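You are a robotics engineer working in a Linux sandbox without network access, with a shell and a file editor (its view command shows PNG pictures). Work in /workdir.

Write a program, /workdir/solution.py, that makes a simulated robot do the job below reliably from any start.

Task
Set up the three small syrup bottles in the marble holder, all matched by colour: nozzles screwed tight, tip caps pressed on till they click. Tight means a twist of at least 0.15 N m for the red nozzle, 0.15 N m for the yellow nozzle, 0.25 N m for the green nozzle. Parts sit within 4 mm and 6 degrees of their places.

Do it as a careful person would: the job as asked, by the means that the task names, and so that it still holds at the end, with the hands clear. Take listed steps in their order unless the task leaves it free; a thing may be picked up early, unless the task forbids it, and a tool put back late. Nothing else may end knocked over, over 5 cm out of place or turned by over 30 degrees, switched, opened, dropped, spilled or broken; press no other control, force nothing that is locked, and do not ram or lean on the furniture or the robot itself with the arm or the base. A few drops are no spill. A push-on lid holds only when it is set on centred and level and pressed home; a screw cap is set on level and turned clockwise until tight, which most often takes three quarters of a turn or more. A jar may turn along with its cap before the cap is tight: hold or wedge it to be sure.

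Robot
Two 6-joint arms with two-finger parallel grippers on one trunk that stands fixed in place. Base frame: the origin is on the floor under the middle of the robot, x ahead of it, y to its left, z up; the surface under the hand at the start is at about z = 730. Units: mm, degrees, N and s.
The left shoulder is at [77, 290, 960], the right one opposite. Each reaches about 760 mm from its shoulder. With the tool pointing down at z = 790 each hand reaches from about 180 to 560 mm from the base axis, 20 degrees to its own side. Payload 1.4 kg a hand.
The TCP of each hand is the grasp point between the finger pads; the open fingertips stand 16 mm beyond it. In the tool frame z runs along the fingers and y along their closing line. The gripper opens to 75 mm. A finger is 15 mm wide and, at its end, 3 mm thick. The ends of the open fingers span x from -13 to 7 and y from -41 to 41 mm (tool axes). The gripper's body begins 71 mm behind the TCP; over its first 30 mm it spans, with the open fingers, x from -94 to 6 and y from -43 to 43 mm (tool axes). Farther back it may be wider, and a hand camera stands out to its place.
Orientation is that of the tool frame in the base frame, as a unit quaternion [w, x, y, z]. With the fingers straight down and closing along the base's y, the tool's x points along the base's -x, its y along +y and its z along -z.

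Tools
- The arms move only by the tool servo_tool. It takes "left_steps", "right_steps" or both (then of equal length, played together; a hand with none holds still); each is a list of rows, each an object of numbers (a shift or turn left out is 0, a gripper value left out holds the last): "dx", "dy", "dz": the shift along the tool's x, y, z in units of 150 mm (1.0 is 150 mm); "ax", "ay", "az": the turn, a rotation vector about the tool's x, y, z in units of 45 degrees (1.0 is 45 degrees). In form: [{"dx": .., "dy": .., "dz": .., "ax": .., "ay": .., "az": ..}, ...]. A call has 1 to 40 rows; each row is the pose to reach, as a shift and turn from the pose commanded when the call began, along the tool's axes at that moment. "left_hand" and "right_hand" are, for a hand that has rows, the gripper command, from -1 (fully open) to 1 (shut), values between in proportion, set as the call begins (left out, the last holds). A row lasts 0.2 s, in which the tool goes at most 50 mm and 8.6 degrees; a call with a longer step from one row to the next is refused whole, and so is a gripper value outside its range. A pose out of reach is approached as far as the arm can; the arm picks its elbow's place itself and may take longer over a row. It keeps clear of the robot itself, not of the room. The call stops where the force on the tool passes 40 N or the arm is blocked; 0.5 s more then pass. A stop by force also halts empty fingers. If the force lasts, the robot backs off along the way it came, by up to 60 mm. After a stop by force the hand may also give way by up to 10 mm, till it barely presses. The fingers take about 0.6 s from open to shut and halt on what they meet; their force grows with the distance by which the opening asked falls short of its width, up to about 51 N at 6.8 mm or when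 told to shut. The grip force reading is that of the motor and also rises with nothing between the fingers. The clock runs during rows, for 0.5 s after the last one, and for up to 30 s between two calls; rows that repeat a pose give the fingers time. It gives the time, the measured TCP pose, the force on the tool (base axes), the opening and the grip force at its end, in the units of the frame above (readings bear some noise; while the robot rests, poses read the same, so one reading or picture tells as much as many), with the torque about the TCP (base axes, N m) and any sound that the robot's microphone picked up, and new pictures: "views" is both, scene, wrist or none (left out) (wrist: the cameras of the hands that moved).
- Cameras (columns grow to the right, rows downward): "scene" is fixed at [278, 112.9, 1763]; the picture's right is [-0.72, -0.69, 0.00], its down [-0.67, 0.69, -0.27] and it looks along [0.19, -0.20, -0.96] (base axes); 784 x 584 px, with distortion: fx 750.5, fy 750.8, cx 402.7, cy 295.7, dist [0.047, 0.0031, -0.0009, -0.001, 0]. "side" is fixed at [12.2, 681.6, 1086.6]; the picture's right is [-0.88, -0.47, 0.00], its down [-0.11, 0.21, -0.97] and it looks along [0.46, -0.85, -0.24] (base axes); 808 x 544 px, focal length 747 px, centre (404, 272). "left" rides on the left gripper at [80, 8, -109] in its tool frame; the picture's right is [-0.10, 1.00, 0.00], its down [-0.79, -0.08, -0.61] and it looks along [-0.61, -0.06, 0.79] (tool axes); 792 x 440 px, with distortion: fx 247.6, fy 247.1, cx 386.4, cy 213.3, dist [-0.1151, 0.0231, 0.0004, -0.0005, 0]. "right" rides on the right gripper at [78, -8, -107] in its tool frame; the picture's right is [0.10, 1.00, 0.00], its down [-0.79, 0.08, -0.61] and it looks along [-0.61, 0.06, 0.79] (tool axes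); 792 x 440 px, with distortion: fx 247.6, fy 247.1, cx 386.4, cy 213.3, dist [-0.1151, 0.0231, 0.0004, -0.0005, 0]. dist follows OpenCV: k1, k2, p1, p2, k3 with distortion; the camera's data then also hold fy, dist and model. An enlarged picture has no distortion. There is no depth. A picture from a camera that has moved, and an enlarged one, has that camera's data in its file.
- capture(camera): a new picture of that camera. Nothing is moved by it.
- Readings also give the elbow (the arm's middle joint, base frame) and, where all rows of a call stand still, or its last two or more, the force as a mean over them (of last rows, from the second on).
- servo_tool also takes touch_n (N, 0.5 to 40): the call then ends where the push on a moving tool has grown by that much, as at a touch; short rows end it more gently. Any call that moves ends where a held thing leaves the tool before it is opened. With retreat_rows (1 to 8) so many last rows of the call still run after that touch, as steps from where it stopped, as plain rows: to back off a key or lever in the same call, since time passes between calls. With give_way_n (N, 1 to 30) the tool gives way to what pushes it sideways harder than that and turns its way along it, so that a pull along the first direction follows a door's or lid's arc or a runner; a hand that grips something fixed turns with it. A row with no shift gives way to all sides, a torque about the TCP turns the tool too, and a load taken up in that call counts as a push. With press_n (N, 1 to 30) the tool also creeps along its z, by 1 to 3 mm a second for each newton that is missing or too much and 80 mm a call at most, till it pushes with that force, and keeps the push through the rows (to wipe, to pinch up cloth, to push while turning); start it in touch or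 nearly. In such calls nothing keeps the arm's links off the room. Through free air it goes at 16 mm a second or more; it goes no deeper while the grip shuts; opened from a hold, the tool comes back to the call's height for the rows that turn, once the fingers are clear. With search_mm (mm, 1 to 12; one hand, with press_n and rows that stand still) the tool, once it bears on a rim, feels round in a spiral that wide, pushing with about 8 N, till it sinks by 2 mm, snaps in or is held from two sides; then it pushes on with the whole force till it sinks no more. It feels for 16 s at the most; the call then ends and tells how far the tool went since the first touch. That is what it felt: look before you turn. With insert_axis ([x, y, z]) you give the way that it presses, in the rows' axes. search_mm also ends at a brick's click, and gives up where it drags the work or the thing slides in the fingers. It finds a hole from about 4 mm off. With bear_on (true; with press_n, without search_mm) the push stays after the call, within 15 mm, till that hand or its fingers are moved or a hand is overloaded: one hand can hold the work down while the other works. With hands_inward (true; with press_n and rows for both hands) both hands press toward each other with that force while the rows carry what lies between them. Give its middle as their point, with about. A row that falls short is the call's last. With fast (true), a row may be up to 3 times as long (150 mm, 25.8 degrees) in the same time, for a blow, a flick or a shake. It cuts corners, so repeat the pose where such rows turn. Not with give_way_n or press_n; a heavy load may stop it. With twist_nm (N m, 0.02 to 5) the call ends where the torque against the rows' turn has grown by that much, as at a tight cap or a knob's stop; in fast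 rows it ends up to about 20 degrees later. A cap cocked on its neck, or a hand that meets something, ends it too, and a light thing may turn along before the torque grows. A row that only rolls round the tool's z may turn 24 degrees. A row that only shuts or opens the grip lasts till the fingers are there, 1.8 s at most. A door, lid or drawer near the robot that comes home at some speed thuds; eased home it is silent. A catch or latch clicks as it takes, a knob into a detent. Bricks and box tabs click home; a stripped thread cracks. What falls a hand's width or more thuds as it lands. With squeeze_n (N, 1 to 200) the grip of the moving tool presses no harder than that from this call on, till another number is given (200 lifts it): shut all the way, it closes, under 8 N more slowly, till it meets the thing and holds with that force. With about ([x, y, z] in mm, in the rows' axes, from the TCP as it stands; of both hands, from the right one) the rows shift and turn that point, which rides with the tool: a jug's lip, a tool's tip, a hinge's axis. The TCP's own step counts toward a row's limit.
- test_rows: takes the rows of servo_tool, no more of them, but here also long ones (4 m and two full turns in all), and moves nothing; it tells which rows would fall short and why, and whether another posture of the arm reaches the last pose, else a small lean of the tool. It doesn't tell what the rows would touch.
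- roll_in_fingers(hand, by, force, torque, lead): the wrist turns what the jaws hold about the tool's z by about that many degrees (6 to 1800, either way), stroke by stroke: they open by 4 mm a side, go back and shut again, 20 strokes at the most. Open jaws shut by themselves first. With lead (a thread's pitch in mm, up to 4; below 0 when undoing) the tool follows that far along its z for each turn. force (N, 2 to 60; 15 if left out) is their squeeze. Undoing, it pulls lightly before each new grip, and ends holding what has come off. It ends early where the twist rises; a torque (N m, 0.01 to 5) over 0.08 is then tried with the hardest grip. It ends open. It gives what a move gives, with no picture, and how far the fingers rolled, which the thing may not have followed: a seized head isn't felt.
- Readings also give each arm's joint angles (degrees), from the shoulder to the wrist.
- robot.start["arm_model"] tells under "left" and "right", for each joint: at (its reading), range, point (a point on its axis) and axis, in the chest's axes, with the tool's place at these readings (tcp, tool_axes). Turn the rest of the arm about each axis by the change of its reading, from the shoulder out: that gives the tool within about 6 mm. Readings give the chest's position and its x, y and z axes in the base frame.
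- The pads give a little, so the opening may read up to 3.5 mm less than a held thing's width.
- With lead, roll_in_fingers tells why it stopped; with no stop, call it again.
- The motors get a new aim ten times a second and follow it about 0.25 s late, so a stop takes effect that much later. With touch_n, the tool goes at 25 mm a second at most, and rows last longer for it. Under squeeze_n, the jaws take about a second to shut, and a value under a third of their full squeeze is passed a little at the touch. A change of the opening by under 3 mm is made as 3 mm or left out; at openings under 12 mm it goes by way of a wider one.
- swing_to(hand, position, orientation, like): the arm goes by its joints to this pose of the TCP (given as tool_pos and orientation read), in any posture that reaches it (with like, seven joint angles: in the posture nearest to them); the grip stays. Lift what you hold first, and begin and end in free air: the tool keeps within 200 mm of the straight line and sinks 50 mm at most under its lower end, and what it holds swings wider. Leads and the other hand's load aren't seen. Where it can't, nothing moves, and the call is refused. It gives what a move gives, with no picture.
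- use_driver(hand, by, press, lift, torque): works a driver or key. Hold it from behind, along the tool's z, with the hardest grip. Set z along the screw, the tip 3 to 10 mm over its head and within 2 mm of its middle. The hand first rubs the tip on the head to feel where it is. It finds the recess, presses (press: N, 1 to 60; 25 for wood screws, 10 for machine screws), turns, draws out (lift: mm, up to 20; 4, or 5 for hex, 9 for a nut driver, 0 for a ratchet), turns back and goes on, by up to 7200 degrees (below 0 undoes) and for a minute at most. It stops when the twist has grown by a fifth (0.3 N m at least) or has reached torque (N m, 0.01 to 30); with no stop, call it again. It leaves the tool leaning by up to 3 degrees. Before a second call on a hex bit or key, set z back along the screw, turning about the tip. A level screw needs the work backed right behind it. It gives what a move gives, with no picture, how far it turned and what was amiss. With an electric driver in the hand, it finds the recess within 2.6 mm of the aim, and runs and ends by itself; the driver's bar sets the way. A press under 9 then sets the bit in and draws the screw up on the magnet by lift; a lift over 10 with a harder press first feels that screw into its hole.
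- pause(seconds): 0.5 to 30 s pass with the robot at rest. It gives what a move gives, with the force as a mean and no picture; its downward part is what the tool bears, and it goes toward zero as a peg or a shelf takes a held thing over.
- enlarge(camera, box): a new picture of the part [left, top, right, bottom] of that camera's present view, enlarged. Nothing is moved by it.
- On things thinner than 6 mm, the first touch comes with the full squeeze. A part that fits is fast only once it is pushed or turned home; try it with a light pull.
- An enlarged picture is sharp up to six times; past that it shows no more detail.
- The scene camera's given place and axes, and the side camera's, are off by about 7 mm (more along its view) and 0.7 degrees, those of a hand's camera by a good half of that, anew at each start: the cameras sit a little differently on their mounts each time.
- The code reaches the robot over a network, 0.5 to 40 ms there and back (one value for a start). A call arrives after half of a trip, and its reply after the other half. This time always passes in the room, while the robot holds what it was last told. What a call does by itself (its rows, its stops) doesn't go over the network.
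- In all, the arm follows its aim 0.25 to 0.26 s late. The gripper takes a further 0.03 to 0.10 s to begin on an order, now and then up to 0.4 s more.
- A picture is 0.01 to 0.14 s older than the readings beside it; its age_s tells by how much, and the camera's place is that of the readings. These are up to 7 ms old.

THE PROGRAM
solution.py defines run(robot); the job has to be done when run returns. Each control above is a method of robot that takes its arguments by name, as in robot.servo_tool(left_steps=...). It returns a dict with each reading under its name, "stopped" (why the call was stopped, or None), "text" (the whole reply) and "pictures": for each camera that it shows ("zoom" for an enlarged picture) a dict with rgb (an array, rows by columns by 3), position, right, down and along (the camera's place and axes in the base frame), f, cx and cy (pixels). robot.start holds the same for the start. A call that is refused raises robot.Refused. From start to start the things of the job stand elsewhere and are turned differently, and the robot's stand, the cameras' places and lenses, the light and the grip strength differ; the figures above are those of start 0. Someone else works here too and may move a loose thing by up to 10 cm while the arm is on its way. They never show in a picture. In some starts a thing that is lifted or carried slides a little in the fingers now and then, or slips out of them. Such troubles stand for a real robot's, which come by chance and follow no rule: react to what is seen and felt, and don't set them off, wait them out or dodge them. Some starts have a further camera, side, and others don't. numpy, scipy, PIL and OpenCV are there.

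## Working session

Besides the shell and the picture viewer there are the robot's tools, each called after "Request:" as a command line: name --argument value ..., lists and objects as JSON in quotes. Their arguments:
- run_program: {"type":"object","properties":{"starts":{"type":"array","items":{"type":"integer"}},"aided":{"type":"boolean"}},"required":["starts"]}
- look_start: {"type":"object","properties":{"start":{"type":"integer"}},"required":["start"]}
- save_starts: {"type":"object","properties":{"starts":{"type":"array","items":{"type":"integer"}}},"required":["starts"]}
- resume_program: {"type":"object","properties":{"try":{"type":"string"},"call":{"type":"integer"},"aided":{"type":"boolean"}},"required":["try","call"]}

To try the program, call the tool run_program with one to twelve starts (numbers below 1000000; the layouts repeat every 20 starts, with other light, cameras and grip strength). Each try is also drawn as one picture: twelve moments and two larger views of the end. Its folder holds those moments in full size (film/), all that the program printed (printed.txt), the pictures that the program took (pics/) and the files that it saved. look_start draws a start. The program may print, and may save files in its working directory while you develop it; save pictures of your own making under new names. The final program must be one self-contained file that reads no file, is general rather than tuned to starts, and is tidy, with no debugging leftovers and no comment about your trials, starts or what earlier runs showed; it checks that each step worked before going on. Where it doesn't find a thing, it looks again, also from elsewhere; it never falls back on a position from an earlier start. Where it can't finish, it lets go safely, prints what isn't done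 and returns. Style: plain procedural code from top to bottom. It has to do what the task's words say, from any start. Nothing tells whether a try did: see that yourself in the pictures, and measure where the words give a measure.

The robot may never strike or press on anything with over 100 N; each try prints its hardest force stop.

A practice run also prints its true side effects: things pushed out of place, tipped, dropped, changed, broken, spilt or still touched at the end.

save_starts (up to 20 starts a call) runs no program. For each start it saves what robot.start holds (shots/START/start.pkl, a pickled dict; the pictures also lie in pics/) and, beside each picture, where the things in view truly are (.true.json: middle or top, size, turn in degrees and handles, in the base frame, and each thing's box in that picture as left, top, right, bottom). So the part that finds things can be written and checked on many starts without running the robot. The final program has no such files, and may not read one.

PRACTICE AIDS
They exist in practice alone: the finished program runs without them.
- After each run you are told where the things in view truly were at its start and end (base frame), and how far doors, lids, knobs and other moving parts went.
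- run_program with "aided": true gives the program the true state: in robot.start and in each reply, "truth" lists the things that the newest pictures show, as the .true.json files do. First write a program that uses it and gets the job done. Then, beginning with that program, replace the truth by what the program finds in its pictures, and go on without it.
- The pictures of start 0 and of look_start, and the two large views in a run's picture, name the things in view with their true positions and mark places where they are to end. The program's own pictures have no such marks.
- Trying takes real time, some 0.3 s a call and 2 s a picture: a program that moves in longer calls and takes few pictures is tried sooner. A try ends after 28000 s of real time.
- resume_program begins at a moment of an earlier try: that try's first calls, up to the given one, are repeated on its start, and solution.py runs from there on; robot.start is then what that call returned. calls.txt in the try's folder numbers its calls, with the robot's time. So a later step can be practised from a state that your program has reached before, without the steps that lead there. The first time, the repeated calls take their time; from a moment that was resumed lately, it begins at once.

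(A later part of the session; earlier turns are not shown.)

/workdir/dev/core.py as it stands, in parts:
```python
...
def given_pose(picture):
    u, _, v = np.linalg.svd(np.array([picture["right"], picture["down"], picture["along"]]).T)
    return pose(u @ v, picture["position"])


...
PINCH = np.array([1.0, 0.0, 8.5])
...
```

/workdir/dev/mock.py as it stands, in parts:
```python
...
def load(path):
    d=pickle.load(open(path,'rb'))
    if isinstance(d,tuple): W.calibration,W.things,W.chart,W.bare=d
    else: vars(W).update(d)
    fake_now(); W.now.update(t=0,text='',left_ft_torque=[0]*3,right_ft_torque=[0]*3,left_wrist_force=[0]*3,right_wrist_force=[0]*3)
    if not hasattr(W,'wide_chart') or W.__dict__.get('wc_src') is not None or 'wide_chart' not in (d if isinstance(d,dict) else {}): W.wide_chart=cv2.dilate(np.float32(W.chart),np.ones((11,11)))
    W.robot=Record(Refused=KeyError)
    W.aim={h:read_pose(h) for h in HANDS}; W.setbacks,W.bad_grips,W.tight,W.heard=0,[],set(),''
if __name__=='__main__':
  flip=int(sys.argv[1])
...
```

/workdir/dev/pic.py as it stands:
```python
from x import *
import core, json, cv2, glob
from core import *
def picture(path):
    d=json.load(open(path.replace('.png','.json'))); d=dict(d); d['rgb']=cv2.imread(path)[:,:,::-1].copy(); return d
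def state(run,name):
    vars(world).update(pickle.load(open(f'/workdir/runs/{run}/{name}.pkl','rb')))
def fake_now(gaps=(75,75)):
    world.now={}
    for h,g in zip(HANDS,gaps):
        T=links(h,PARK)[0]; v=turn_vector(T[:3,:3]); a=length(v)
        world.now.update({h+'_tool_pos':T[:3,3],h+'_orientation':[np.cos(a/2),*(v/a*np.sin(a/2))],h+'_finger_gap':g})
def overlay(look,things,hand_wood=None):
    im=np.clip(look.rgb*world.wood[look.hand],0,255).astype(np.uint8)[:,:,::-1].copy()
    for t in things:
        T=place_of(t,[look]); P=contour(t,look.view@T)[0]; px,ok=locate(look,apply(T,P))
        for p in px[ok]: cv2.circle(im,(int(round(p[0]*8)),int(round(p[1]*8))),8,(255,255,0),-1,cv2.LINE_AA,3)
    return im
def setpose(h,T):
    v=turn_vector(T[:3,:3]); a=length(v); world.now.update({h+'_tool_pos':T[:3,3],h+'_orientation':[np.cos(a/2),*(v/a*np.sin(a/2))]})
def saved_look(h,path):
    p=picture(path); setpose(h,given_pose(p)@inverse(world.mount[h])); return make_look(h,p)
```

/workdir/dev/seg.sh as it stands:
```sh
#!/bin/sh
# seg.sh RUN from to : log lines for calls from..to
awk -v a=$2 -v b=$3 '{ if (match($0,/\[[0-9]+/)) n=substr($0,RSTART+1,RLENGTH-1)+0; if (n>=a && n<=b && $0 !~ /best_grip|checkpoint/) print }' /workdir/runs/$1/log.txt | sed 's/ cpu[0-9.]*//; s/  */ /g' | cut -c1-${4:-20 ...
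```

```bash
cd /workdir; sh dev/seg.sh 029_start9 1261 1400 230 | grep -v "travel\|line_up" | head -70
```

```text
 [1265-1266 t1685] look_closely right ['yellow cap'] -> ok yellow cap fit 1.00/66 [ 587.4 -162.6 735.2] | yC [581, -165, 737] y-125 t90
 [1266-1266 t1685] hole_evidence [1] yellow cap -> 3.947105 
 [1261-1271 t1690] take yellow cap [380. 2.8 873.9] True -> True 
 *[1271] fetched q7 48 yellow cap [ 585.1 -162.8 736.5] tilt 89.4 F [ 2.4 1.3 -1.1] Mz -0.02 gap 12.2 yN [375, 0, 857] y165 t0 yC [578, -164, 737] y-125 t89
 [1277-1278 t1700] look_closely right ['yellow nozzle'] -> ok yellow nozzle fit 1.00/56 [381.5 -0. 837.9] | yN [375, 0, 857] y165 t0
 *[1278] sighted fit 0.99 q7 84 yellow cap [354.2 -45.7 900.6] tilt 0.7 F [-0.4 0.3 0.8] Mz -0.02 gap 12.2 yN [375, 0, 857] y165 t0 yC [348, -46, 901] y-108 t1
 [1279-1280 t1701] look_closely right ['yellow nozzle'] -> RAISED yellow nozzle fit 0.15/3 [381.5 -0. 837.9] | yN [375, 0, 857] y165 t0
 *[1290] cap lined q7 93 yellow cap [381.2 -0.3 888.8] tilt 0.3 F [-1. -0.7 1.1] Mz 0.05 gap 12.2 yN [375, 0, 857] y165 t0 yC [375, -1, 889] y-108 t0
 *[1291] press lag 3 q7 93 yellow cap [380.8 0.3 884.6] tilt 0.3 F [2.8 0.7 0. ] Mz 0.07 gap 12.2 yN [375, 0, 857] y165 t0 yC [376, -1, 885] y-108 t0
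 *[1292] press lag 3 q7 93 yellow cap [380. 0.1 880.3] tilt 0.3 F [-3.4 -1.1 1.6] Mz 0.02 gap 12.2 yN [375, 0, 857] y165 t0 yC [375, -1, 881] y-108 t0
 *[1293] press lag 3 q7 93 yellow cap [381.1 -1. 875.9] tilt 0.2 F [-0.4 0.1 0.4] Mz 0.00 gap 12.2 yN [375, -1, 857] y165 t0 yC [375, -1, 876] y-108 t1
 *[1294] press lag 7 q7 94 yellow cap [381.4 0.9 875.5] tilt 0.6 F [-0.4 -0.5 2.4] Mz -0.01 gap 12.2 yN [376, 0, 857] y165 t0 yC [376, 0, 876] y-108 t1
 *[1295] press lag 11 q7 93 yellow cap [382.9 -0.2 875.2] tilt 0.7 F [-4. 0.4 3.6] Mz -0.05 gap 12.2 yN [376, 1, 857] y165 t0 yC [377, 0, 876] y-108 t1
 *[1296] press lag 15 q7 93 yellow cap [381.9 2.1 875. ] tilt 1.0 F [-1.6 -1.1 4.3] Mz 0.03 gap 12.2 yN [377, 1, 857] y165 t1 yC [377, 1, 876] y-108 t1
 *[1297] press lag 19 q7 93 yellow cap [383.6 1.6 875.1] tilt 1.4 F [-2.9 -0.4 4.8] Mz 0.02 gap 12.2 yN [378, 2, 857] y165 t1 yC [378, 2, 877] y-108 t1
 *[1298] press lag 22 q7 94 yellow cap [382.6 2.4 874.5] tilt 1.6 F [ 2. -0.5 4.9] Mz 0.01 gap 12.2 yN [377, 3, 857] y164 t1 yC [377, 2, 876] y-108 t2
 *[1299] press lag 26 q7 93 yellow cap [381.2 1.7 873.9] tilt 1.6 F [ 0.1 -0.8 6.4] Mz 0.03 gap 12.2 yN [376, 2, 857] y164 t1 yC [376, 2, 876] y-108 t2
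 *[1300] press lag 30 q7 93 yellow cap [380.8 2.1 873.4] tilt 1.4 F [-0.1 -1.8 7.4] Mz -0.01 gap 12.2 yN [376, 2, 857] y164 t1 yC [376, 1, 876] y-108 t2
 *[1301] press lag 34 q7 94 yellow cap [380.4 2.5 873.5] tilt 1.3 F [ 2.3 -1.5 7. ] Mz 0.04 gap 12.2 yN [376, 2, 857] y164 t1 yC [376, 2, 876] y-108 t2
 *[1302] press lag 38 q7 93 yellow cap [381.4 1.7 873.2] tilt 1.1 F [ 0.6 -1. 7. ] Mz 0.00 gap 12.2 yN [377, 2, 857] y164 t1 yC [377, 1, 876] y-108 t1
 *[1303] press lag 42 q7 94 yellow cap [381.9 2. 872.8] tilt 0.9 F [-0.3 -1.1 9.6] Mz 0.06 gap 12.2 yN [377, 2, 857] y164 t1 yC [377, 2, 876] y-108 t1
 *[1304] press lag 46 q7 93 yellow cap [382.1 1.4 872.6] tilt 1.0 F [-2.6 -1.8 9.7] Mz -0.02 gap 12.2 yN [377, 2, 857] y164 t1 yC [377, 2, 876] y-108 t1
 *[1305] press lag 50 q7 94 yellow cap [382. 1.9 872.4] tilt 1.2 F [-0.7 -1.1 10.9] Mz 0.00 gap 12.2 yN [377, 2, 857] y164 t1 yC [377, 2, 876] y-108 t1
 *[1306] press lag 53 q7 93 yellow cap [380.7 2.3 871.9] tilt 1.1 F [-3.9 -1.9 11.9] Mz 0.04 gap 12.2 yN [377, 2, 857] y164 t1 yC [377, 2, 876] y-108 t2
 *[1307] press lag 58 q7 94 yellow cap [381.1 2.2 871.8] tilt 1.2 F [ 0.3 -2.3 12.6] Mz 0.11 gap 12.2 yN [377, 2, 857] y164 t1 yC [377, 2, 876] y-108 t2
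 *[1308] press lag 62 q7 94 yellow cap [382.6 0.9 871.8] tilt 1.0 F [-2.6 -2.2 13.7] Mz 0.00 gap 12.2 yN [377, 2, 857] y164 t1 yC [377, 2, 876] y-108 t2
 *[1309] press lag 65 q7 94 yellow cap [382.2 1.9 871.3] tilt 1.0 F [-1.2 -1.8 15.1] Mz 0.03 gap 12.2 yN [378, 3, 857] y164 t1 yC [378, 2, 876] y-108 t2
 *[1310] press lag 69 q7 94 yellow cap [382.7 1.6 871. ] tilt 1.2 F [-3.4 -2.3 15.8] Mz 0.00 gap 12.2 yN [378, 3, 857] y164 t1 yC [378, 2, 876] y-108 t2
 *[1311] press lag 74 q7 94 yellow cap [382.8 2.7 871.3] tilt 1.2 F [-3.3 -2. 15.6] Mz 0.02 gap 12.2 yN [378, 3, 857] y164 t1 yC [379, 3, 876] y-108 t2
 *[1312] press lag 78 q7 94 yellow cap [383. 2.9 871.1] tilt 1.2 F [-0.7 -1.2 16.5] Mz 0.05 gap 12.2 yN [378, 4, 857] y164 t2 yC [379, 3, 876] y-108 t2
 *[1313] press lag 82 q7 94 yellow cap [381.9 3.6 870.7] tilt 1.3 F [-1.4 -2.1 18.5] Mz 0.04 gap 12.2 yN [378, 4, 857] y164 t2 yC [378, 3, 876] y-108 t2
 *[1314] press lag 85 q7 94 yellow cap [383.1 2.1 870.2] tilt 1.3 F [-3.8 -2.2 18.6] Mz -0.01 gap 12.2 yN [378, 4, 857] y164 t1 yC [378, 3, 876] y-108 t2
 *[1315] press lag 90 q7 94 yellow cap [382.4 3.1 870.4] tilt 1.3 F [-3.3 -2. 20. ] Mz 0.03 gap 12.2 yN [378, 4, 857] y164 t1 yC [378, 3, 876] y-108 t2
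 *[1316] press lag 93 q7 94 yellow cap [381.9 3.7 869.7] tilt 1.1 F [-1.4 -2.3 20.7] Mz 0.08 gap 12.2 yN [378, 4, 857] y164 t1 yC [378, 3, 876] y-108 t2
 [1321-1322 t1731] look_closely right ['yellow nozzle'] -> ok yellow nozzle fit 0.98/57 [382.1 1.6 838.7] | yN [376, 1, 857] y164 t0
 *[1322] sighted fit 0.99 q7 85 yellow cap [355.2 -41.9 895.1] tilt 0.4 F [ 2.8 -0.2 -0.8] Mz -0.04 gap 12.2 yN [376, 1, 857] y164 t0 yC [349, -42, 895] y-108 t1
 [1323-1324 t1732] look_closely right ['yellow nozzle'] -> RAISED yellow nozzle fit 0.10/17 [382.1 1.6 838.7] | yN [376, 1, 857] y164 t0
 *[1333] cap lined q7 94 yellow cap [381.9 2.2 889.4] tilt 0.2 F [-0.7 0.1 0.6] Mz 0.00 gap 12.2 yN [376, 1, 857] y164 t0 yC [377, 1, 889] y-108 t1
 *[1334] press lag 3 q7 94 yellow cap [382.6 1.8 886.2] tilt 0.3 F [-0.8 0.8 0.9] Mz -0.01 gap 12.2 yN [376, 1, 857] y164 t0 yC [377, 1, 886] y-108 t1
 *[1335] press lag 3 q7 94 yellow cap [381.4 1.7 882. ] tilt 0.2 F [ 0. -0.9 1.2] Mz -0.01 gap 12.2 yN [376, 1, 857] y164 t0 yC [376, 1, 882] y-108 t1
 *[1336] press lag 2 q7 94 yellow cap [382. 1.7 877.1] tilt 0.2 F [-0.7 0.4 0.6] Mz 0.04 gap 12.2 yN [376, 1, 857] y164 t0 yC [377, 1, 877] y-108 t1
 *[1337] press lag 5 q7 93 yellow cap [382.4 1.8 875.9] tilt 0.7 F [-3.2 -0.5 1.5] Mz -0.03 gap 12.2 yN [376, 2, 857] y164 t0 yC [377, 2, 876] y-108 t1
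 *[1338] press lag 9 q7 93 yellow cap [383. 2.4 875.9] tilt 1.0 F [-3. -0.9 4. ] Mz 0.00 gap 12.2 yN [377, 3, 857] y164 t1 yC [377, 3, 876] y-108 t1
 *[1339] press lag 13 q7 93 yellow cap [382.1 3.9 875.4] tilt 1.2 F [-1. -1.7 3.4] Mz 0.00 gap 12.2 yN [377, 3, 857] y164 t1 yC [377, 3, 876] y-108 t1
 *[1340] press lag 17 q7 94 yellow cap [382.8 3.5 875.4] tilt 1.5 F [-0.3 -0.3 4.6] Mz -0.02 gap 12.2 yN [377, 3, 857] y164 t1 yC [378, 3, 876] y-108 t1
 *[1341] press lag 21 q7 94 yellow cap [382.4 3.8 874.6] tilt 1.5 F [ 0.5 -1.2 5.5] Mz -0.02 gap 12.2 yN [378, 3, 857] y164 t1 yC [378, 3, 876] y-108 t2
 *[1342] press lag 25 q7 93 yellow cap [381.9 3.6 874.5] tilt 1.1 F [ 2.3 -0.9 5.3] Mz 0.03 gap 12.2 yN [377, 3, 857] y164 t1 yC [377, 3, 876] y-108 t1
 *[1343] press lag 28 q7 93 yellow cap [382.7 2.4 874. ] tilt 1.2 F [-0.2 -1. 6.5] Mz 0.03 gap 12.2 yN [377, 3, 857] y164 t1 yC [377, 3, 876] y-108 t1
 *[1344] press lag 32 q7 94 yellow cap [382. 3.3 873.7] tilt 1.2 F [-1.3 -1.2 6.6] Mz -0.02 gap 12.2 yN [377, 3, 857] y164 t1 yC [377, 3, 876] y-108 t1
 *[1345] press lag 36 q7 94 yellow cap [382. 3.6 873.5] tilt 1.2 F [-1.4 -1.1 8.6] Mz 0.01 gap 12.2 yN [377, 3, 857] y164 t1 yC [378, 3, 876] y-108 t1
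 *[1346] press lag 40 q7 94 yellow cap [383. 4.3 873.3] tilt 1.2 F [-0.6 -0.5 9.2] Mz 0.06 gap 12.2 yN [378, 4, 857] y164 t1 yC [379, 4, 876] y-108 t1
 *[1347] press lag 44 q7 94 yellow cap [382.7 3.9 873. ] tilt 1.3 F [ 0.4 -2. 10. ] Mz 0.00 gap 12.2 yN [378, 4, 857] y164 t1 yC [378, 3, 876] y-108 t2
 *[1348] press lag 48 q7 94 yellow cap [383.3 3.2 872.4] tilt 1.3 F [-1.7 -2.2 11.9] Mz 0.04 gap 12.2 yN [378, 4, 857] y164 t1 yC [379, 3, 876] y-108 t2
 *[1349] press lag 52 q7 94 yellow cap [382.9 3.6 872.5] tilt 1.1 F [-1.8 -2.2 10.6] Mz 0.04 gap 12.2 yN [378, 4, 857] y164 t1 yC [379, 3, 876] y-108 t2
 *[1350] press lag 56 q7 94 yellow cap [383.4 3.3 872.2] tilt 1.1 F [-0.5 -0.8 11.2] Mz 0.01 gap 12.2 yN [378, 4, 857] y164 t1 yC [379, 3, 876] y-108 t2
 *[1351] press lag 60 q7 94 yellow cap [382.4 3.8 872.3] tilt 1.1 F [-0.9 -2.9 14.5] Mz 0.03 gap 12.2 yN [378, 4, 857] y164 t1 yC [379, 3, 876] y-108 t2
 *[1352] press lag 64 q7 93 yellow cap [383.5 3.2 871.7] tilt 1.3 F [-0.5 -2.7 14.8] Mz 0.03 gap 12.2 yN [378, 4, 857] y164 t1 yC [379, 3, 876] y-108 t2
 *[1353] press lag 68 q7 94 yellow cap [382.5 3.9 871.9] tilt 1.5 F [-0.1 -1.6 14. ] Mz 0.04 gap 12.2 yN [378, 4, 857] y164 t1 yC [379, 3, 876] y-108 t2
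 *[1354] press lag 72 q7 94 yellow cap [382.9 3.4 871.3] tilt 1.5 F [ 0. -0.8 13.9] Mz 0.02 gap 12.2 yN [378, 4, 857] y164 t1 yC [379, 4, 876] y-108 t2
 *[1355] press lag 76 q7 94 yellow cap [382.7 4.3 870.9] tilt 1.3 F [-2.7 -2.7 18.2] Mz 0.02 gap 12.2 yN [378, 5, 857] y164 t1 yC [379, 4, 876] y-108 t2
 *[1356] press lag 80 q7 94 yellow cap [382.4 4.5 870.7] tilt 1.2 F [-0.9 -3.4 17.9] Mz 0.00 gap 12.2 yN [378, 4, 857] y164 t1 yC [379, 4, 876] y-108 t2
 *[1357] press lag 84 q7 94 yellow cap [381.9 4.4 870.5] tilt 1.1 F [-3.6 -2.6 18.9] Mz 0.06 gap 12.2 yN [378, 4, 857] y164 t1 yC [379, 4, 876] y-108 t2
 *[1358] press lag 88 q7 94 yellow cap [382.6 5.1 870.3] tilt 1.1 F [-3.7 -2.3 19.2] Mz 0.03 gap 12.2 yN [379, 5, 857] y164 t2 yC [379, 5, 876] y-108 t2
 *[1359] press lag 92 q7 94 yellow cap [383.5 4.1 870.5] tilt 1.2 F [-2.8 -2. 20.9] Mz 0.00 gap 12.2 yN [379, 5, 857] y164 t2 yC [379, 5, 876] y-108 t2
 [1364-1365 t1761] look_closely right ['yellow nozzle'] -> ok yellow nozzle fit 0.98/56 [382.3 2.1 838.2] | yN [377, 3, 857] y164 t0
 *[1365] sighted fit 0.95 q7 85 yellow cap [357.8 -44.3 897.1] tilt 0.7 F [ 2.1 1.1 -0.4] Mz 0.00 gap 12.2 yN [377, 3, 857] y164 t0 yC [352, -44, 898] y-108 t1
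 [1366-1367 t1762] look_closely right ['yellow nozzle'] -> RAISED yellow nozzle fit 0.10/13 [382.3 2.1 838.2] | yN [377, 3, 857] y164 t0
 *[1373] cap lined q7 95 yellow cap [382. 5.1 887.8] tilt 0.3 F [ 0.3 -0.5 0.6] Mz 0.01 gap 12.2 yN [377, 3, 857] y164 t0 yC [377, 4, 888] y-108 t0
 *[1374] press lag 1 q7 95 yellow cap [381.1 3.8 883.5] tilt 0.1 F [0.3 0.1 1. ] Mz -0.02 gap 12.2 yN [377, 3, 857] y164 t0 yC [376, 3, 884] y-108 t1
 *[1375] press lag 1 q7 95 yellow cap [381.4 4. 879.7] tilt 0.2 F [0.1 0.5 0.8] Mz -0.05 gap 12.2 yN [377, 3, 857] y164 t0 yC [376, 3, 880] y-108 t1
```

```bash
cd /workdir; cat > dev/presses.py <<'E'
import re,sys
for run in sys.argv[1:]:
    L=open(f'/workdir/runs/{run}/log.txt').read().split('\n'); cur=None; grip=''
    def flush():
        global cur
        if cur: print(run[4:],cur['n'],cur['col'],grip,'steps',len(cur['s']),'SNAP' if cur['snap'] else 'no  ','| first',cur['s'][0][-1],'| last',' '.join(cur['s'][-1]))
        cur=None
    for l in L:
        m=re.search(r'best_grip \w+ cap .*True -> (\w+) cost \S+ head \S+ tilt (\S+)',l)
        if m and not cur: grip=m[1][0]+' t'+m[2]
        m=re.search(r'\*\[(\d+)\] (cap lined|press lag (\S+)) q7 \S+ (\w+) cap (\[.*?\]) tilt (\S+) F (\[.*?\]) Mz \S+ gap (\S+) (.*)',l)
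        if m:
            if m[2]=='cap lined': flush(); cur=dict(n=m[1],col=m[4],s=[],snap=0)
            F=[float(x) for x in m[7][1:-1].split()]
            t=re.findall(r'\[(.*?)\] y\S+ t(\d+)',m[9]); d=''
            if len(t)==2:
                a,b=[[int(v) for v in x[0].split(',')] for x in t]; d='d(%d,%d,%d) t%s/%s'%(b[0]-a[0],b[1]-a[1],b[2]-a[2],t[0][1],t[1][1])
            cur['s'].append(('lag',str(m[3]),'Fz %.0f'%F[2],'gap',m[8],d))
        elif cur and 'snap' in l and '![' in l: cur['snap']=1
        elif cur and ('look_closely' in l or 'press_cap_on' in l): flush()
    flush()
E
python dev/presses.py 026_start0 026_start1 026_start4 026_start8 029_start9 029_start10 029_start11 029_start14
```

```text
start0 643 green r t-5 steps 14 SNAP | first d(0,1,34) t0/0 | last lag 37 Fz 8 gap 12.6 d(0,-1,17) t1/2
start1 191 green r t0 steps 12 SNAP | first d(-2,1,32) t0/1 | last lag 33 Fz 12 gap 12.8 d(0,0,17) t0/2
start1 391 yellow r t35 steps 5 no   | first d(-3,3,32) t0/1 | last lag 16 Fz 4 gap 12.2 d(-2,3,29) t0/1
start1 407 yellow r t35 steps 5 no   | first d(-4,2,31) t0/0 | last lag 14 Fz 4 gap 12.2 d(-3,2,29) t0/1
start1 426 yellow r t35 steps 27 no   | first d(-2,1,31) t0/1 | last lag 97 Fz 21 gap 12.2 d(-1,0,20) t1/2
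start1 464 yellow r t35 steps 5 no   | first d(-5,3,32) t0/1 | last lag 13 Fz 4 gap 12.2 d(-4,3,29) t1/1
start1 538 yellow r t35 steps 16 SNAP | first d(-1,-2,32) t0/1 | last lag 45 Fz 10 gap 12.5 d(0,0,17) t1/1
start1 781 red r t30 steps 16 SNAP | first d(-2,0,33) t0/1 | last lag 43 Fz 11 gap 12.5 d(0,0,17) t0/1
start4 362 yellow r t35 steps 14 SNAP | first d(2,-1,33) t0/1 | last lag 36 Fz 9 gap 12.6 d(0,0,17) t1/1
start4 641 red l t35 steps 15 SNAP | first d(0,3,33) t0/1 | last lag 41 Fz 11 gap 12.4 d(0,0,17) t1/1
start4 1233 green r t-5 steps 5 no   | first d(0,3,31) t0/1 | last lag 14 Fz 2 gap 12.8 d(1,3,29) t0/2
start4 1250 green r t-5 steps 27 SNAP | first d(-1,0,31) t0/8 | last lag 93 Fz 16 gap 12.8 d(2,0,17) t2/6
start8 202 red r t-5 steps 6 no   | first d(-5,4,34) t0/1 | last lag 13 Fz 2 gap 12.7 d(-3,5,29) t0/2
start8 221 red r t-5 steps 15 SNAP | first d(-2,-1,30) t0/0 | last lag 43 Fz 8 gap 12.4 d(-1,-1,17) t0/3
start8 432 yellow r t35 steps 17 SNAP | first d(0,-1,34) t0/1 | last lag 49 Fz 10 gap 12.4 d(0,0,17) t1/1
start8 931 green r t0 steps 20 SNAP | first d(-2,-1,30) t0/0 | last lag 62 Fz 9 gap 12.7 d(0,0,17) t0/1
start9 428 red r t5 steps 21 SNAP | first d(-1,0,30) t0/0 | last lag 70 Fz 6 gap 12.7 d(0,-1,17) t0/2
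start9 934 green r t-10 steps 14 SNAP | first d(0,0,33) t0/5 | last lag 38 Fz 10 gap 12.5 d(0,1,17) t2/4
start9 1290 yellow r t35 steps 27 no   | first d(0,-1,32) t0/0 | last lag 93 Fz 21 gap 12.2 d(0,-1,19) t1/2
start9 1333 yellow r t35 steps 27 no   | first d(1,0,32) t0/1 | last lag 92 Fz 21 gap 12.2 d(0,0,19) t2/2
start9 1373 yellow r t35 steps 27 no   | first d(0,1,31) t0/0 | last lag 92 Fz 20 gap 12.2 d(0,0,19) t2/2
start9 1413 yellow r t35 steps 27 no   | first d(1,-3,31) t0/1 | last lag 93 Fz 21 gap 12.2 d(0,-1,19) t1/2
start9 1454 yellow r t35 steps 27 no   | first d(2,1,33) t0/1 | last lag 91 Fz 20 gap 12.2 d(0,0,19) t3/2
start9 1494 yellow r t35 steps 27 no   | first d(-2,-2,30) t0/0 | last lag 92 Fz 22 gap 12.2 d(0,-1,19) t1/2
start9 1718 yellow r t-10 steps 14 SNAP | first d(-1,0,32) t0/7 | last lag 39 Fz 8 gap 12.5 d(1,0,17) t2/5
start10 296 green r t30 steps 13 SNAP | first d(-1,-2,34) t0/0 | last lag 32 Fz 7 gap 12.5 d(0,-1,17) t0/2
start10 885 red r t30 steps 27 no   | first d(-1,-2,33) t0/1 | last lag 93 Fz 20 gap 12.5 d(0,-1,18) t1/3
start10 925 red r t30 steps 27 no   | first d(-1,-2,33) t0/1 | last lag 92 Fz 17 gap 12.5 d(0,0,18) t1/2
start10 965 red r t30 steps 27 no   | first d(0,0,32) t0/1 | last lag 94 Fz 20 gap 12.5 d(0,0,18) t2/2
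start10 1006 red r t30 steps 5 no   | first d(0,-4,33) t0/0 | last lag 16 Fz 2 gap 12.5 d(0,-3,29) t1/1
start10 1024 red r t30 steps 27 no   | first d(1,-2,33) t0/1 | last lag 93 Fz 20 gap 12.5 d(1,-1,18) t2/2
start10 1064 red r t30 steps 5 no   | first d(-4,0,32) t0/0 | last lag 15 Fz 4 gap 12.5 d(-3,1,29) t1/1
start10 1142 red r t-5 steps 4 no   | first d(1,2,30) t0/1 | last lag -3 Fz 6 gap 12.9 d(1,0,18) t1/2
start10 1381 red l t35 steps 27 no   | first d(0,0,31) t0/1 | last lag 96 Fz 16 gap 12.2 d(-1,1,23) t1/3
start10 1421 red l t35 steps 27 no   | first d(-2,-3,32) t0/0 | last lag 94 Fz 15 gap 12.2 d(-1,-1,23) t0/2
start10 1462 red l t35 steps 27 no   | first d(2,-1,33) t0/0 | last lag 94 Fz 15 gap 12.2 d(1,1,23) t1/2
start10 1502 red l t35 steps 5 no   | first d(-4,-1,29) t0/1 | last lag 15 Fz 3 gap 12.2 d(-2,-3,29) t0/1
start10 1521 red l t35 steps 5 no   | first d(-1,-5,34) t0/1 | last lag 15 Fz 2 gap 12.2 d(-1,-5,29) t0/1
start10 1541 red l t35 steps 27 no   | first d(-3,1,32) t0/1 | last lag 90 Fz 16 gap 12.2 d(-2,0,23) t0/2
start10 1913 red r t-5 steps 1 no   | first d(12,-14,29) t0/9 | last lag None Fz 2 gap 12.9 d(12,-14,29) t0/9
start10 1985 red r t-5 steps 16 SNAP | first d(1,-1,33) t0/1 | last lag 46 Fz 9 gap 12.9 d(0,0,16) t2/2
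start11 211 green r t35 steps 16 SNAP | first d(1,-1,31) t0/2 | last lag 46 Fz 11 gap 12.5 d(0,0,17) t0/3
start11 1554 red r t-10 steps 27 SNAP | first d(-1,0,32) t0/2 | last lag 91 Fz 11 gap 12.5 d(0,-1,17) t2/3
start11 1802 yellow r t-5 steps 16 SNAP | first d(-1,0,31) t0/6 | last lag 48 Fz 10 gap 12.5 d(1,0,17) t1/5
start14 216 green l t0 steps 4 no   | first d(1,2,32) t0/1 | last lag 15 Fz 1 gap 12.6 d(2,1,29) t0/2
start14 235 green l t0 steps 22 SNAP | first d(0,2,32) t0/0 | last lag 75 Fz 9 gap 12.6 d(0,0,17) t1/2
start14 900 red r t-5 steps 17 SNAP | first d(1,-1,33) t0/2 | last lag 52 Fz 11 gap 12.7 d(0,0,17) t1/3
```

```bash
cd /workdir/dev; cat > t31.py <<'E'
from pic import *
import re
for run in ('026_start1','029_start9','029_start10','029_start14'):
    for m in re.finditer(r'checkpoint (c\d+) call (\d+)',open(f'../runs/{run}/log.txt').read()):
        d=pickle.load(open(f'../runs/{run}/{m[1]}.pkl','rb'))
        for t in d['things'].values():
            if t.kind=='cap' and t.hand: 
                a=t.at; print(run,m[1],m[2],t.colour,t.hand,'centre',a[:3,3].round(1),'axis',a[:3,2].round(2),'along %.1f'%((a[:3,3]-PINCH)@a[:3,2]),'fit %.2f'%t.fit,'gap',t.gap)
E
python t31.py; cd ..; sh dev/seg.sh 029_start10 848 886 230 | grep -v "line_up" | head -20;  sh dev/seg.sh 029_start10 1348 1382 230 | grep -v "line_up" | head -20
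```

```text
026_start1 c8 470 yellow right centre [6.1 0.  8.5] axis [ 0.8   0.   -0.59] along 4.1 fit 0.88 gap 12.5
029_start9 c23 1217 yellow right centre [ 3.7 -0.   9.9] axis [ 0.81 -0.   -0.58] along 1.4 fit 1.00 gap 12.5
029_start9 c25 1522 yellow right centre [ 4.5 -0.4  6.8] axis [ 0.82  0.   -0.58] along 3.9 fit 0.99 gap 12.2
029_start10 c17 1070 red right centre [3.1 0.3 9.2] axis [ 0.86 -0.   -0.51] along 1.4 fit 0.85 gap 12.5
029_start10 c19 1147 red right centre [0.3 0.2 4.7] axis [-1.    0.    0.02] along 0.6 fit 0.74 gap 12.9
029_start10 c26 1569 red left centre [7.7 0.7 7.4] axis [ 0.83  0.   -0.56] along 6.2 fit 0.90 gap 12.2
029_start10 c28 1635 red right centre [3.4 0.2 7.7] axis [-1.   -0.   -0.01] along -2.4 fit 0.74 gap 12.9
029_start10 c32 1801 yellow right centre [2.  0.3 7.9] axis [-1.   -0.   -0.09] along -1.0 fit 0.74 gap 12.9
029_start10 c34 1915 red right centre [1.1 0.1 5.9] axis [-0.99  0.    0.14] along -0.4 fit 0.70 gap 12.9
029_start14 c10 552 yellow right centre [ 2.6 -0.  10.8] axis [ 0.77  0.   -0.64] along -0.3 fit 0.59 gap 12.5
029_start14 c18 1010 yellow right centre [ 3.5  0.  10.1] axis [ 0.76 -0.   -0.65] along 0.8 fit 0.58 gap 12.7
029_start14 c20 1107 yellow right centre [ 1.8 -0.  10.2] axis [ 0.94  0.   -0.34] along 0.2 fit 0.62 gap 12.7
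029_start14 c22 1211 yellow right centre [3.3 0.  9.9] axis [ 0.76 -0.   -0.64] along 0.9 fit 0.55 gap 12.6
029_start14 c24 1315 yellow right centre [ 2.5 -0.  10.4] axis [ 0.94 -0.   -0.34] along 0.8 fit 0.62 gap 12.7
 [848-852 t1224] travel left [285.8 454.6 964.7] -> None 
 [853-855 t1231] travel right [ 374.7 -234.7 789.5] -> None 
 [856-857 t1231] look_closely right ['red cap'] -> ok red cap fit 0.61/66 [ 367.9 -207.7 735.5] | rC [358, -212, 737] y104 t90
 [857-857 t1231] hole_evidence [1] red cap -> -4.0 
 [858-862 t1251] travel right [ 360.7 -180.3 789.3] -> None 
 [863-864 t1251] look_closely right ['red cap'] -> ok red cap fit 0.65/66 [ 367.3 -205.2 735.2] | rC [358, -212, 737] y104 t90
 [864-864 t1251] hole_evidence [1] red cap -> 4.0 
 [848-869 t1256] take red cap [ 462.4 -104.3 873.6] True -> True 
 *[869] fetched q7 99 red cap [ 366.4 -207.1 742.2] tilt 90.3 F [ 0.3 0. -0.9] Mz -0.01 gap 12.5 rN [452, -111, 857] y9 t0 rC [358, -212, 745] y14 t90
 [869-873 t1266] travel right [ 422.3 -149.9 898.4] -> None 
 [875-876 t1266] look_closely right ['red nozzle'] -> ok red nozzle fit 1.00/48 [ 461.3 -107.6 837.3] | rN [452, -111, 857] y9 t0
 *[876] sighted fit 0.86 q7 83 red cap [ 421.7 -139.3 899.5] tilt 0.1 F [-1. 0.7 1. ] Mz -0.02 gap 12.5 rN [452, -111, 857] y9 t0 rC [411, -143, 901] y-78 t0
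 [877-878 t1267] look_closely right ['red nozzle'] -> RAISED red nozzle fit 0.15/3 [ 461.3 -107.6 837.3] | rN [452, -111, 857] y9 t0
 *[885] cap lined q7 93 red cap [ 461.2 -108.6 888.3] tilt 0.6 F [-2.8 1.4 1. ] Mz -0.01 gap 12.5 rN [452, -111, 857] y9 t0 rC [451, -113, 890] y-78 t1
 *[886] press lag 3 q7 93 red cap [ 460.8 -107.4 884.1] tilt 0.3 F [-0.2 0.2 0.6] Mz 0.03 gap 12.5 rN [452, -111, 857] y9 t0 rC [451, -113, 886] y-78 t0
[848-1070 t1399] press_cap_on red nozzle red bottle red cap -> RAISED 
Setback: the red cap doesn't click on
 [1348-1348 t1881] seek [10] holder -> True 
 [1348-1348 t1881] seek [10] yellow cap -> True 
 [1349-1352 t1894] travel left [ 366.7 -179.7 787.7] -> None 
 [1353-1354 t1894] look_closely left ['red cap'] -> ok red cap fit 0.79/66 [ 367.4 -214.6 736. ] | rC [357, -218, 737] y-6 t89
 [1354-1354 t1894] hole_evidence [1] red cap -> 3.8900015 
 [1348-1360 t1899] take red cap [ 460.1 -100.2 873.5] True -> True 
 *[1360] fetched q7 -31 red cap [ 368.4 -207.9 736.7] tilt 88.4 F [-0.5 -4.2 1.9] Mz -0.13 gap 12.2 rN [451, -107, 857] y8 t0 rC [355, -211, 737] y-3 t90
 [1360-1370 t1910] travel left [403.1 -78. 897.9] -> None 
 [1371-1371 t1910] seek [1] holder -> True 
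 [1371-1371 t1910] seek [1] yellow nozzle -> False 
 [1372-1373 t1910] look_closely left ['red nozzle'] -> ok red nozzle fit 1.00/62 [462.5 -99.9 839. ] | rN [451, -107, 857] y8 t0
 *[1373] sighted fit 0.90 q7 -91 red cap [416.1 -58.1 896.4] tilt 6.8 F [-1. -0.4 -0.1] Mz 0.00 gap 12.2 rN [451, -107, 857] y8 t0 rC [405, -65, 896] y-88 t6
 [1374-1375 t1912] look_closely left ['red nozzle'] -> RAISED red nozzle fit 0.30/6 [462.5 -99.9 839. ] | rN [451, -107, 857] y8 t0
 *[1381] cap lined q7 -96 red cap [ 462.5 -100.3 888.3] tilt 0.3 F [-1.2 3.9 -0.5] Mz 0.02 gap 12.2 rN [451, -107, 857] y8 t0 rC [451, -107, 888] y-88 t1
 *[1382] press lag 4 q7 -96 red cap [ 462.2 -101. 886.4] tilt 0.4 F [0.1 1.5 0.7] Mz 0.02 gap 12.2 rN [451, -107, 857] y8 t0 rC [451, -107, 885] y-88 t1
[1348-1569 t2046] press_cap_on red nozzle red bottle red cap -> RAISED 
Setback: the red cap doesn't click on
```

```bash
cd /workdir; S="sh dev/seg.sh"; echo A; $S 029_start10 311 328 250 | tail -9; echo B; $S 029_start10 622 637 220 | tail -9; echo C; $S 029_start10 1234 1255 220 | tail -9;  echo D; $S 029_start10 1683 1709 220 | tail -7; echo E; $S 029_start11 295 310 220 | tail -6; echo F; $S 029_start14 289 332 220 | tail -12; echo G; $S 029_start9 1570 1660 250 | grep -v seek | tail -32
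```

```text
A
 [312-315 t422] travel right [263.8 -49.3 892.6] -> None 
 [316-317 t422] look_closely right ['green nozzle'] -> ok green nozzle fit 0.96/55 [283.3 -18.2 836.7] | gN [277, -21, 857] y66 t0
 [311-321 t426] take green nozzle [551.9 42.7 845.3] True -> True 
 [321-326 t433] travel right [549. 38.9 904. ] -> None 
 [327-327 t433] seek [1] holder -> False 
 [327-328 t433] look_closely right ['green nozzle', 'green bottle', 'holder'] -> RAISED green nozzle fit 0.80/30 [552.9 46.7 899.8] green bottle fit 0.76/72 [553.9 48.3 792.2] holder fit 0.20/35 [478.7 53.9 729.6] | gN [546, 42, 927] y66 t2 gB [547, 
[311-328 t433] seat_bottle green nozzle green bottle green cap -> RAISED 
Setback: the holder isn't seen where it should be
[328-342 t454] back_out -> None 
B
 [631-635 t898] travel right [ 540.6 -144. 795.5] -> None 
 [636-636 t898] seek [1] holder -> False 
 [636-636 t898] seek [1] yellow cap -> False 
 [636-637 t898] look_closely right ['yellow cap'] -> RAISED yellow cap fit 0.00/66 [ 554.4 -147.3 737.1] | yC [515, -161, 737] y-14 t90
 [622-637 t898] take yellow cap [ 480. -180. 735.5] -> RAISED 
 [622-637 t898] move_over yellow cap [ 480. -180. 730.] -> RAISED 
[622-637 t898] press_cap_on yellow nozzle yellow bottle yellow cap -> RAISED 
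Setback: the yellow cap isn't seen where it should be
[637-645 t908] back_out -> None 
C
 [1254-1254 t1703] seek [1] red nozzle -> False 
 [1254-1254 t1703] seek [1] yellow nozzle -> False 
 [1254-1254 t1703] seek [1] yellow cap -> False 
 [1254-1255 t1703] look_closely right ['yellow cap'] -> RAISED yellow cap fit 0.00/66 [ 569.4 -148.2 737. ] | yC [515, -161, 737] y-14 t90
 [1241-1255 t1703] take yellow cap [ 480. -240. 735.3] -> RAISED 
 [1241-1255 t1703] move_over yellow cap [ 480. -240. 730.] -> RAISED 
[1234-1255 t1703] press_cap_on yellow nozzle yellow bottle yellow cap -> RAISED 
Setback: the yellow cap isn't seen where it should be
[1255-1264 t1714] back_out -> None 
D
 [1708-1708 t2310] seek [1] yellow cap -> False 
 [1708-1709 t2310] look_closely right ['yellow cap'] -> RAISED yellow cap fit 0.00/66 [ 526.4 -155.9 736.9] | yC [515, -161, 737] y-14 t90
 [1688-1709 t2310] take yellow cap [ 480. -240. 735.7] -> RAISED 
 [1688-1709 t2310] move_over yellow cap [ 480. -240. 730.] -> RAISED 
[1683-1709 t2310] press_cap_on yellow nozzle yellow bottle yellow cap -> RAISED 
Setback: the yellow cap isn't seen where it should be
[1709-1718 t2321] back_out -> None 
E
 [295-306 t455] take green nozzle [508.7 -66.8 845.2] True -> True 
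 [306-308 t461] travel right [507. -65.5 903.2] -> None 
 [309-310 t461] look_closely right ['green nozzle', 'green bottle', 'holder'] -> RAISED green nozzle fit 0.19/21 [506.1 -65.9 882.9] green bottle fit 0.48/64 [504.4 -65.8 775.3] holder fit 0.75/57 [473.1 -2. 729.4] | gN 
[295-310 t461] seat_bottle green nozzle green bottle green cap -> RAISED 
Setback: the green nozzle isn't seen where it should be
[310-323 t479] back_out -> None 
F
 [302-307 t460] travel left [ 279. -238.3 827.4] -> None 
 [289-313 t465] move_over yellow bottle [ 280. -240. 730.] -> None 
 [313-315 t472] travel left [284. 453. 962.3] -> None 
 [316-318 t479] travel right [376.9 47.2 796.1] -> None 
 [319-320 t479] look_closely right ['yellow nozzle'] -> ok yellow nozzle fit 0.94/62 [376.4 48. 729.8] | yN [378, 48, 749] y1 t0
 [313-324 t483] take yellow nozzle [ 277.4 -242.9 836.9] True -> True 
 [324-330 t492] travel right [ 277. -242.3 879.1] -> None 
 [331-331 t492] seek [1] yellow bottle -> False 
 [331-332 t492] look_closely right ['yellow nozzle', 'yellow bottle'] -> RAISED yellow nozzle fit 0.97/34 [ 276.9 -242.2 864.7] yellow bottle fit 0.03/68 [ 277.4 -242.9 729.3] | yN [278, -242, 885] y126 t1 yB [269, -219,
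[289-332 t492] set_nozzle_on yellow nozzle yellow bottle yellow cap -> RAISED 
Setback: the yellow bottle isn't seen where it should be
[332-346 t517] back_out -> None 
G
 [1571-1573 t1975] travel left [467.7 190.3 886.4] -> None 
 [1574-1575 t1975] look_closely left ['red nozzle'] -> ok red nozzle fit 0.96/55 [462.5 147.9 838.1] | rN [458, 145, 857] y142 t0
 [1570-1581 t1980] take red nozzle [678.8 62.7 845.8] True -> True 
 [1581-1583 t1987] travel left [673.8 64.8 904.6] -> None 
 [1584-1585 t1987] look_closely left ['red nozzle', 'red bottle', 'holder'] -> RAISED red nozzle fit 0.74/35 [668.4 66.5 868.6] red bottle fit 0.71/72 [661.6 68.9 761.2] holder fit 0.13/61 [676.2 -11.3 730.1] | rN [674, 60, 910] y-143 t1 rB [675, 61,
[1570-1585 t1987] seat_bottle red nozzle red bottle red cap -> RAISED 
Setback: the holder isn't seen where it should be
 [1587-1589 t1995] travel left [457.4 150. 864.9] -> None 
 [1594-1596 t2001] travel right [ 291. -446.6 962.7] -> None 
 [1596-1598 t2006] travel left [282.5 462.6 966. ] -> None 
[1585-1598 t2006] back_out -> None 
[1598-1631 t2074] look_again -> None 
 [1632-1634 t2086] travel left [433.1 119.1 886.2] -> None 
 [1635-1636 t2086] look_closely left ['red nozzle'] -> ok red nozzle fit 0.91/55 [463.2 148.6 837.6] | rN [460, 148, 857] y-143 t0
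 [1631-1641 t2091] take red nozzle [679.9 62.9 845.7] True -> True 
 [1641-1650 t2100] travel left [674.7 65.1 903.1] -> None 
 [1651-1652 t2100] look_closely left ['red nozzle', 'red bottle', 'holder'] -> RAISED red nozzle fit 0.08/26 [672.8 67.8 874.8] red bottle fit 0.88/72 [667. 69.7 767.4] holder fit 0.14/57 [677.3 -11.1 730. ] | rN [688, 55, 939] y149 t4 rB [692, 53, 8
[1631-1652 t2100] seat_bottle red nozzle red bottle red cap -> RAISED 
Setback: the red nozzle isn't seen where it should be
 [1654-1654 t2102] travel left [458. 150.8 863.1] -> RAISED 
 [1654-1654 t2102] travel left [336.1 144. 863.1] -> RAISED 
 [1654-1654 t2102] travel left [ 354.8 -197.8 863.1] -> RAISED 
 [1654-1654 t2102] travel left [355.6 203.5 863.1] -> RAISED 
 [1654-1654 t2102] travel left [ 374.8 -137.8 863.1] -> RAISED 
 [1654-1654 t2102] travel left [ 395.1 -237.1 863.1] -> RAISED 
 [1657-1659 t2136] travel right [ 291. -446.6 962.7] -> None 
 [1659-1661 t2139] travel left [282.5 462.6 966. ] -> None 
[1652-1661 t2139] back_out -> None 
```

```bash
cd /workdir; ls runs/029_start10/pics | sed -n 1,6p; ls runs/029_start10/pics | wc -l; cat dev/looks.py; sh dev/seg.sh 029_start9 1584 1585 420 | grep look_closely; sh dev/seg.sh 029_start9 1651 1652 420| grep look_closely; sh dev/seg.sh 029_start11 309 310 420| grep look_closely;  sh dev/seg.sh 029_start10 327 328 420| grep look_closely; sh dev/seg.sh 029_start14 289 332 330 | grep "look_closely"
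```

```text
000_left.json
000_left.png
000_right.json
000_right.png
000_scene.json
000_scene.png
732
from pic import *
import re
def zoom_of(run):
    calls=[int(l.split()[0]) for l in open(f'/workdir/runs/{run}/calls.txt') if 'enlarge' in l]
    Z=sorted(glob.glob(f'/workdir/runs/{run}/pics/*_zoom.png'),key=lambda p:int(p.split('/')[-1].split('_')[0]))
    return dict(zip(calls,Z))
def vec(s): return np.array([float(v) for v in s.replace(',',' ').split()])
def close_looks(run):
    Z=zoom_of(run)
    for l in open(f'/workdir/runs/{run}/log.txt'):
        m=re.match(r'\s*\[(\d+)-(\d+) .*look_closely (\w+) \[(.*?)\] -> (\w+) (.*) \| (.*)',l)
        if m and int(m[2]) in Z:
            est=[(n.split()[::-1]+[None])[:2]+[float(f),vec(p)] for n,f,p in re.findall(r'([a-z][a-z ]*?) fit ([0-9.]+)/\d+ \[(.*?)\]',m[6])]
            tr={k:vec(p) for k,p in re.findall(r'.([A-Z]) \[(.*?)\]',m[7])}
            yield Record(call=int(m[2]),hand=m[3],ok=m[5]=='ok',est=est,truth=tr,path=Z[int(m[2])])
 [1584-1585 t1987] look_closely left ['red nozzle', 'red bottle', 'holder'] -> RAISED red nozzle fit 0.74/35 [668.4 66.5 868.6] red bottle fit 0.71/72 [661.6 68.9 761.2] holder fit 0.13/61 [676.2 -11.3 730.1] | rN [674, 60, 910] y-143 t1 rB [675, 61, 843] y-44 t1 -H [672, -14, 748] y-92 t0
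 [1651-1652 t2100] look_closely left ['red nozzle', 'red bottle', 'holder'] -> RAISED red nozzle fit 0.08/26 [672.8 67.8 874.8] red bottle fit 0.88/72 [667. 69.7 767.4] holder fit 0.14/57 [677.3 -11.1 730. ] | rN [688, 55, 939] y149 t4 rB [692, 53, 872] y-112 t4 -H [672, -14, 748] y-92 t0
 [309-310 t461] look_closely right ['green nozzle', 'green bottle', 'holder'] -> RAISED green nozzle fit 0.19/21 [506.1 -65.9 882.9] green bottle fit 0.48/64 [504.4 -65.8 775.3] holder fit 0.75/57 [473.1 -2. 729.4] | gN [506, -63, 902] y-121 t1 gB [506, -62, 835] y-21 t1 -H [475, 1, 748] y-61 t0
 [327-328 t433] look_closely right ['green nozzle', 'green bottle', 'holder'] -> RAISED green nozzle fit 0.80/30 [552.9 46.7 899.8] green bottle fit 0.76/72 [553.9 48.3 792.2] holder fit 0.20/35 [478.7 53.9 729.6] | gN [546, 42, 927] y66 t2 gB [547, 43, 860] y-155 t2 -H [472, 47, 748] y-9 t0
 [295-296 t440] look_closely left ['yellow bottle'] -> ok yellow bottle fit 0.92/72 [455.6 419.8 729.3] | yB [458, 424, 790] y45 t0
 [319-320 t479] look_closely right ['yellow nozzle'] -> ok yellow nozzle fit 0.94/62 [376.4 48. 729.8] | yN [378, 48, 749] y1 t0
 [331-332 t492] look_closely right ['yellow nozzle', 'yellow bottle'] -> RAISED yellow nozzle fit 0.97/34 [ 276.9 -242.2 864.7] yellow bottle fit 0.03/68 [ 277.4 -242.9 729.3] | yN [278, -242, 885] y126 t1 yB [269, -219, 790] y-68 t0
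```

```bash
cd /workdir/dev; cat > t32.py <<'E'
from looks import *
import os
def pics_of(run):
    calls=[(int(l.split()[0]),l.split()[1]) for l in open(f'/workdir/runs/{run}/calls.txt') if 'enlarge' in l or 'capture' in l]
    Z=sorted([p for p in glob.glob(f'/workdir/runs/{run}/pics/*.png') if not p.split('/')[-1].startswith('000_')],key=lambda p:int(p.split('/')[-1].split('_')[0]))
    return {c:(t,p) for (c,t),p in zip(calls,Z)}
if __name__=='__main__':
  ims=[]
  for run,cs in (('029_start9',(1584,1585,1651,1652)),('029_start10',(327,328)),('029_start11',(309,310))):
    P=pics_of(run)
    for c in cs:
        t,p=P[c]; d=json.load(open(p.replace('.png','.json'))); print(run,c,t,os.path.basename(p),d['position'],d['along'],d.get('age_s'))
        ims.append(cv2.resize(cv2.imread(p),(560,311)))
  cv2.imwrite('v1.png',np.vstack([np.hstack(ims[i:i+2]) for i in range(0,8,2)]))
E
python t32.py; sed -n '1578,1588p;1645,1654p' ../runs/029_start9/calls.txt | tr '\n' ';'
```

```text
029_start9 1584 1987.3 1649_left.png [546.6, 128.7, 899.5] [0.8757, -0.4513, -0.1716] 0.033
029_start9 1585 1987.8 1650_zoom.png [549.2, 127.8, 901.3] [0.8782, -0.4526, -0.1545] 0.014
029_start9 1651 2099.7 1717_left.png [550.9, 131.9, 903.7] [0.8717, -0.4625, -0.1623] 0.032
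029_start9 1652 2100.1 1718_zoom.png [548.8, 132.6, 892.7] [0.8671, -0.4607, -0.1896] 0.043
029_start10 327 433.4 363_right.png [482.9, -82.5, 946.7] [0.513, 0.8085, -0.2883] 0.034
029_start10 328 433.6 364_zoom.png [484.6, -81.2, 950.0] [0.5161, 0.8105, -0.2772] 0.031
029_start11 309 461.1 344_right.png [550.7, -94.8, 1021.9] [-0.39, 0.2908, -0.8737] 0.088
029_start11 310 461.1 345_zoom.png [550.6, -94.7, 1021.8] [-0.3901, 0.2906, -0.8737] 0.071
1578 1977.5 s servo_tool;1579 1978.3 s servo_tool;1580 1979.8 s servo_tool;1581 1980.5 s servo_tool;1582 1980.9 s test_rows;1583 1987.3 s servo_tool;1584 1987.3 s capture;1585 1987.8 s enlarge;1586 1988.6 s servo_tool;1587 1989.7 s servo_tool;1588 1990.2 s test_rows;1645 2092.9 s test_rows;1646 2093.3 s test_rows;1647 2093.7 s test_rows;1648 2094.0 s test_rows;1649 2094.2 s test_rows;1650 2099.7 s servo_tool;1651 2099.7 s capture;1652 2100.1 s enlarge;1653 2101.0 s servo_tool;1654 2101.7 s servo_tool;
```

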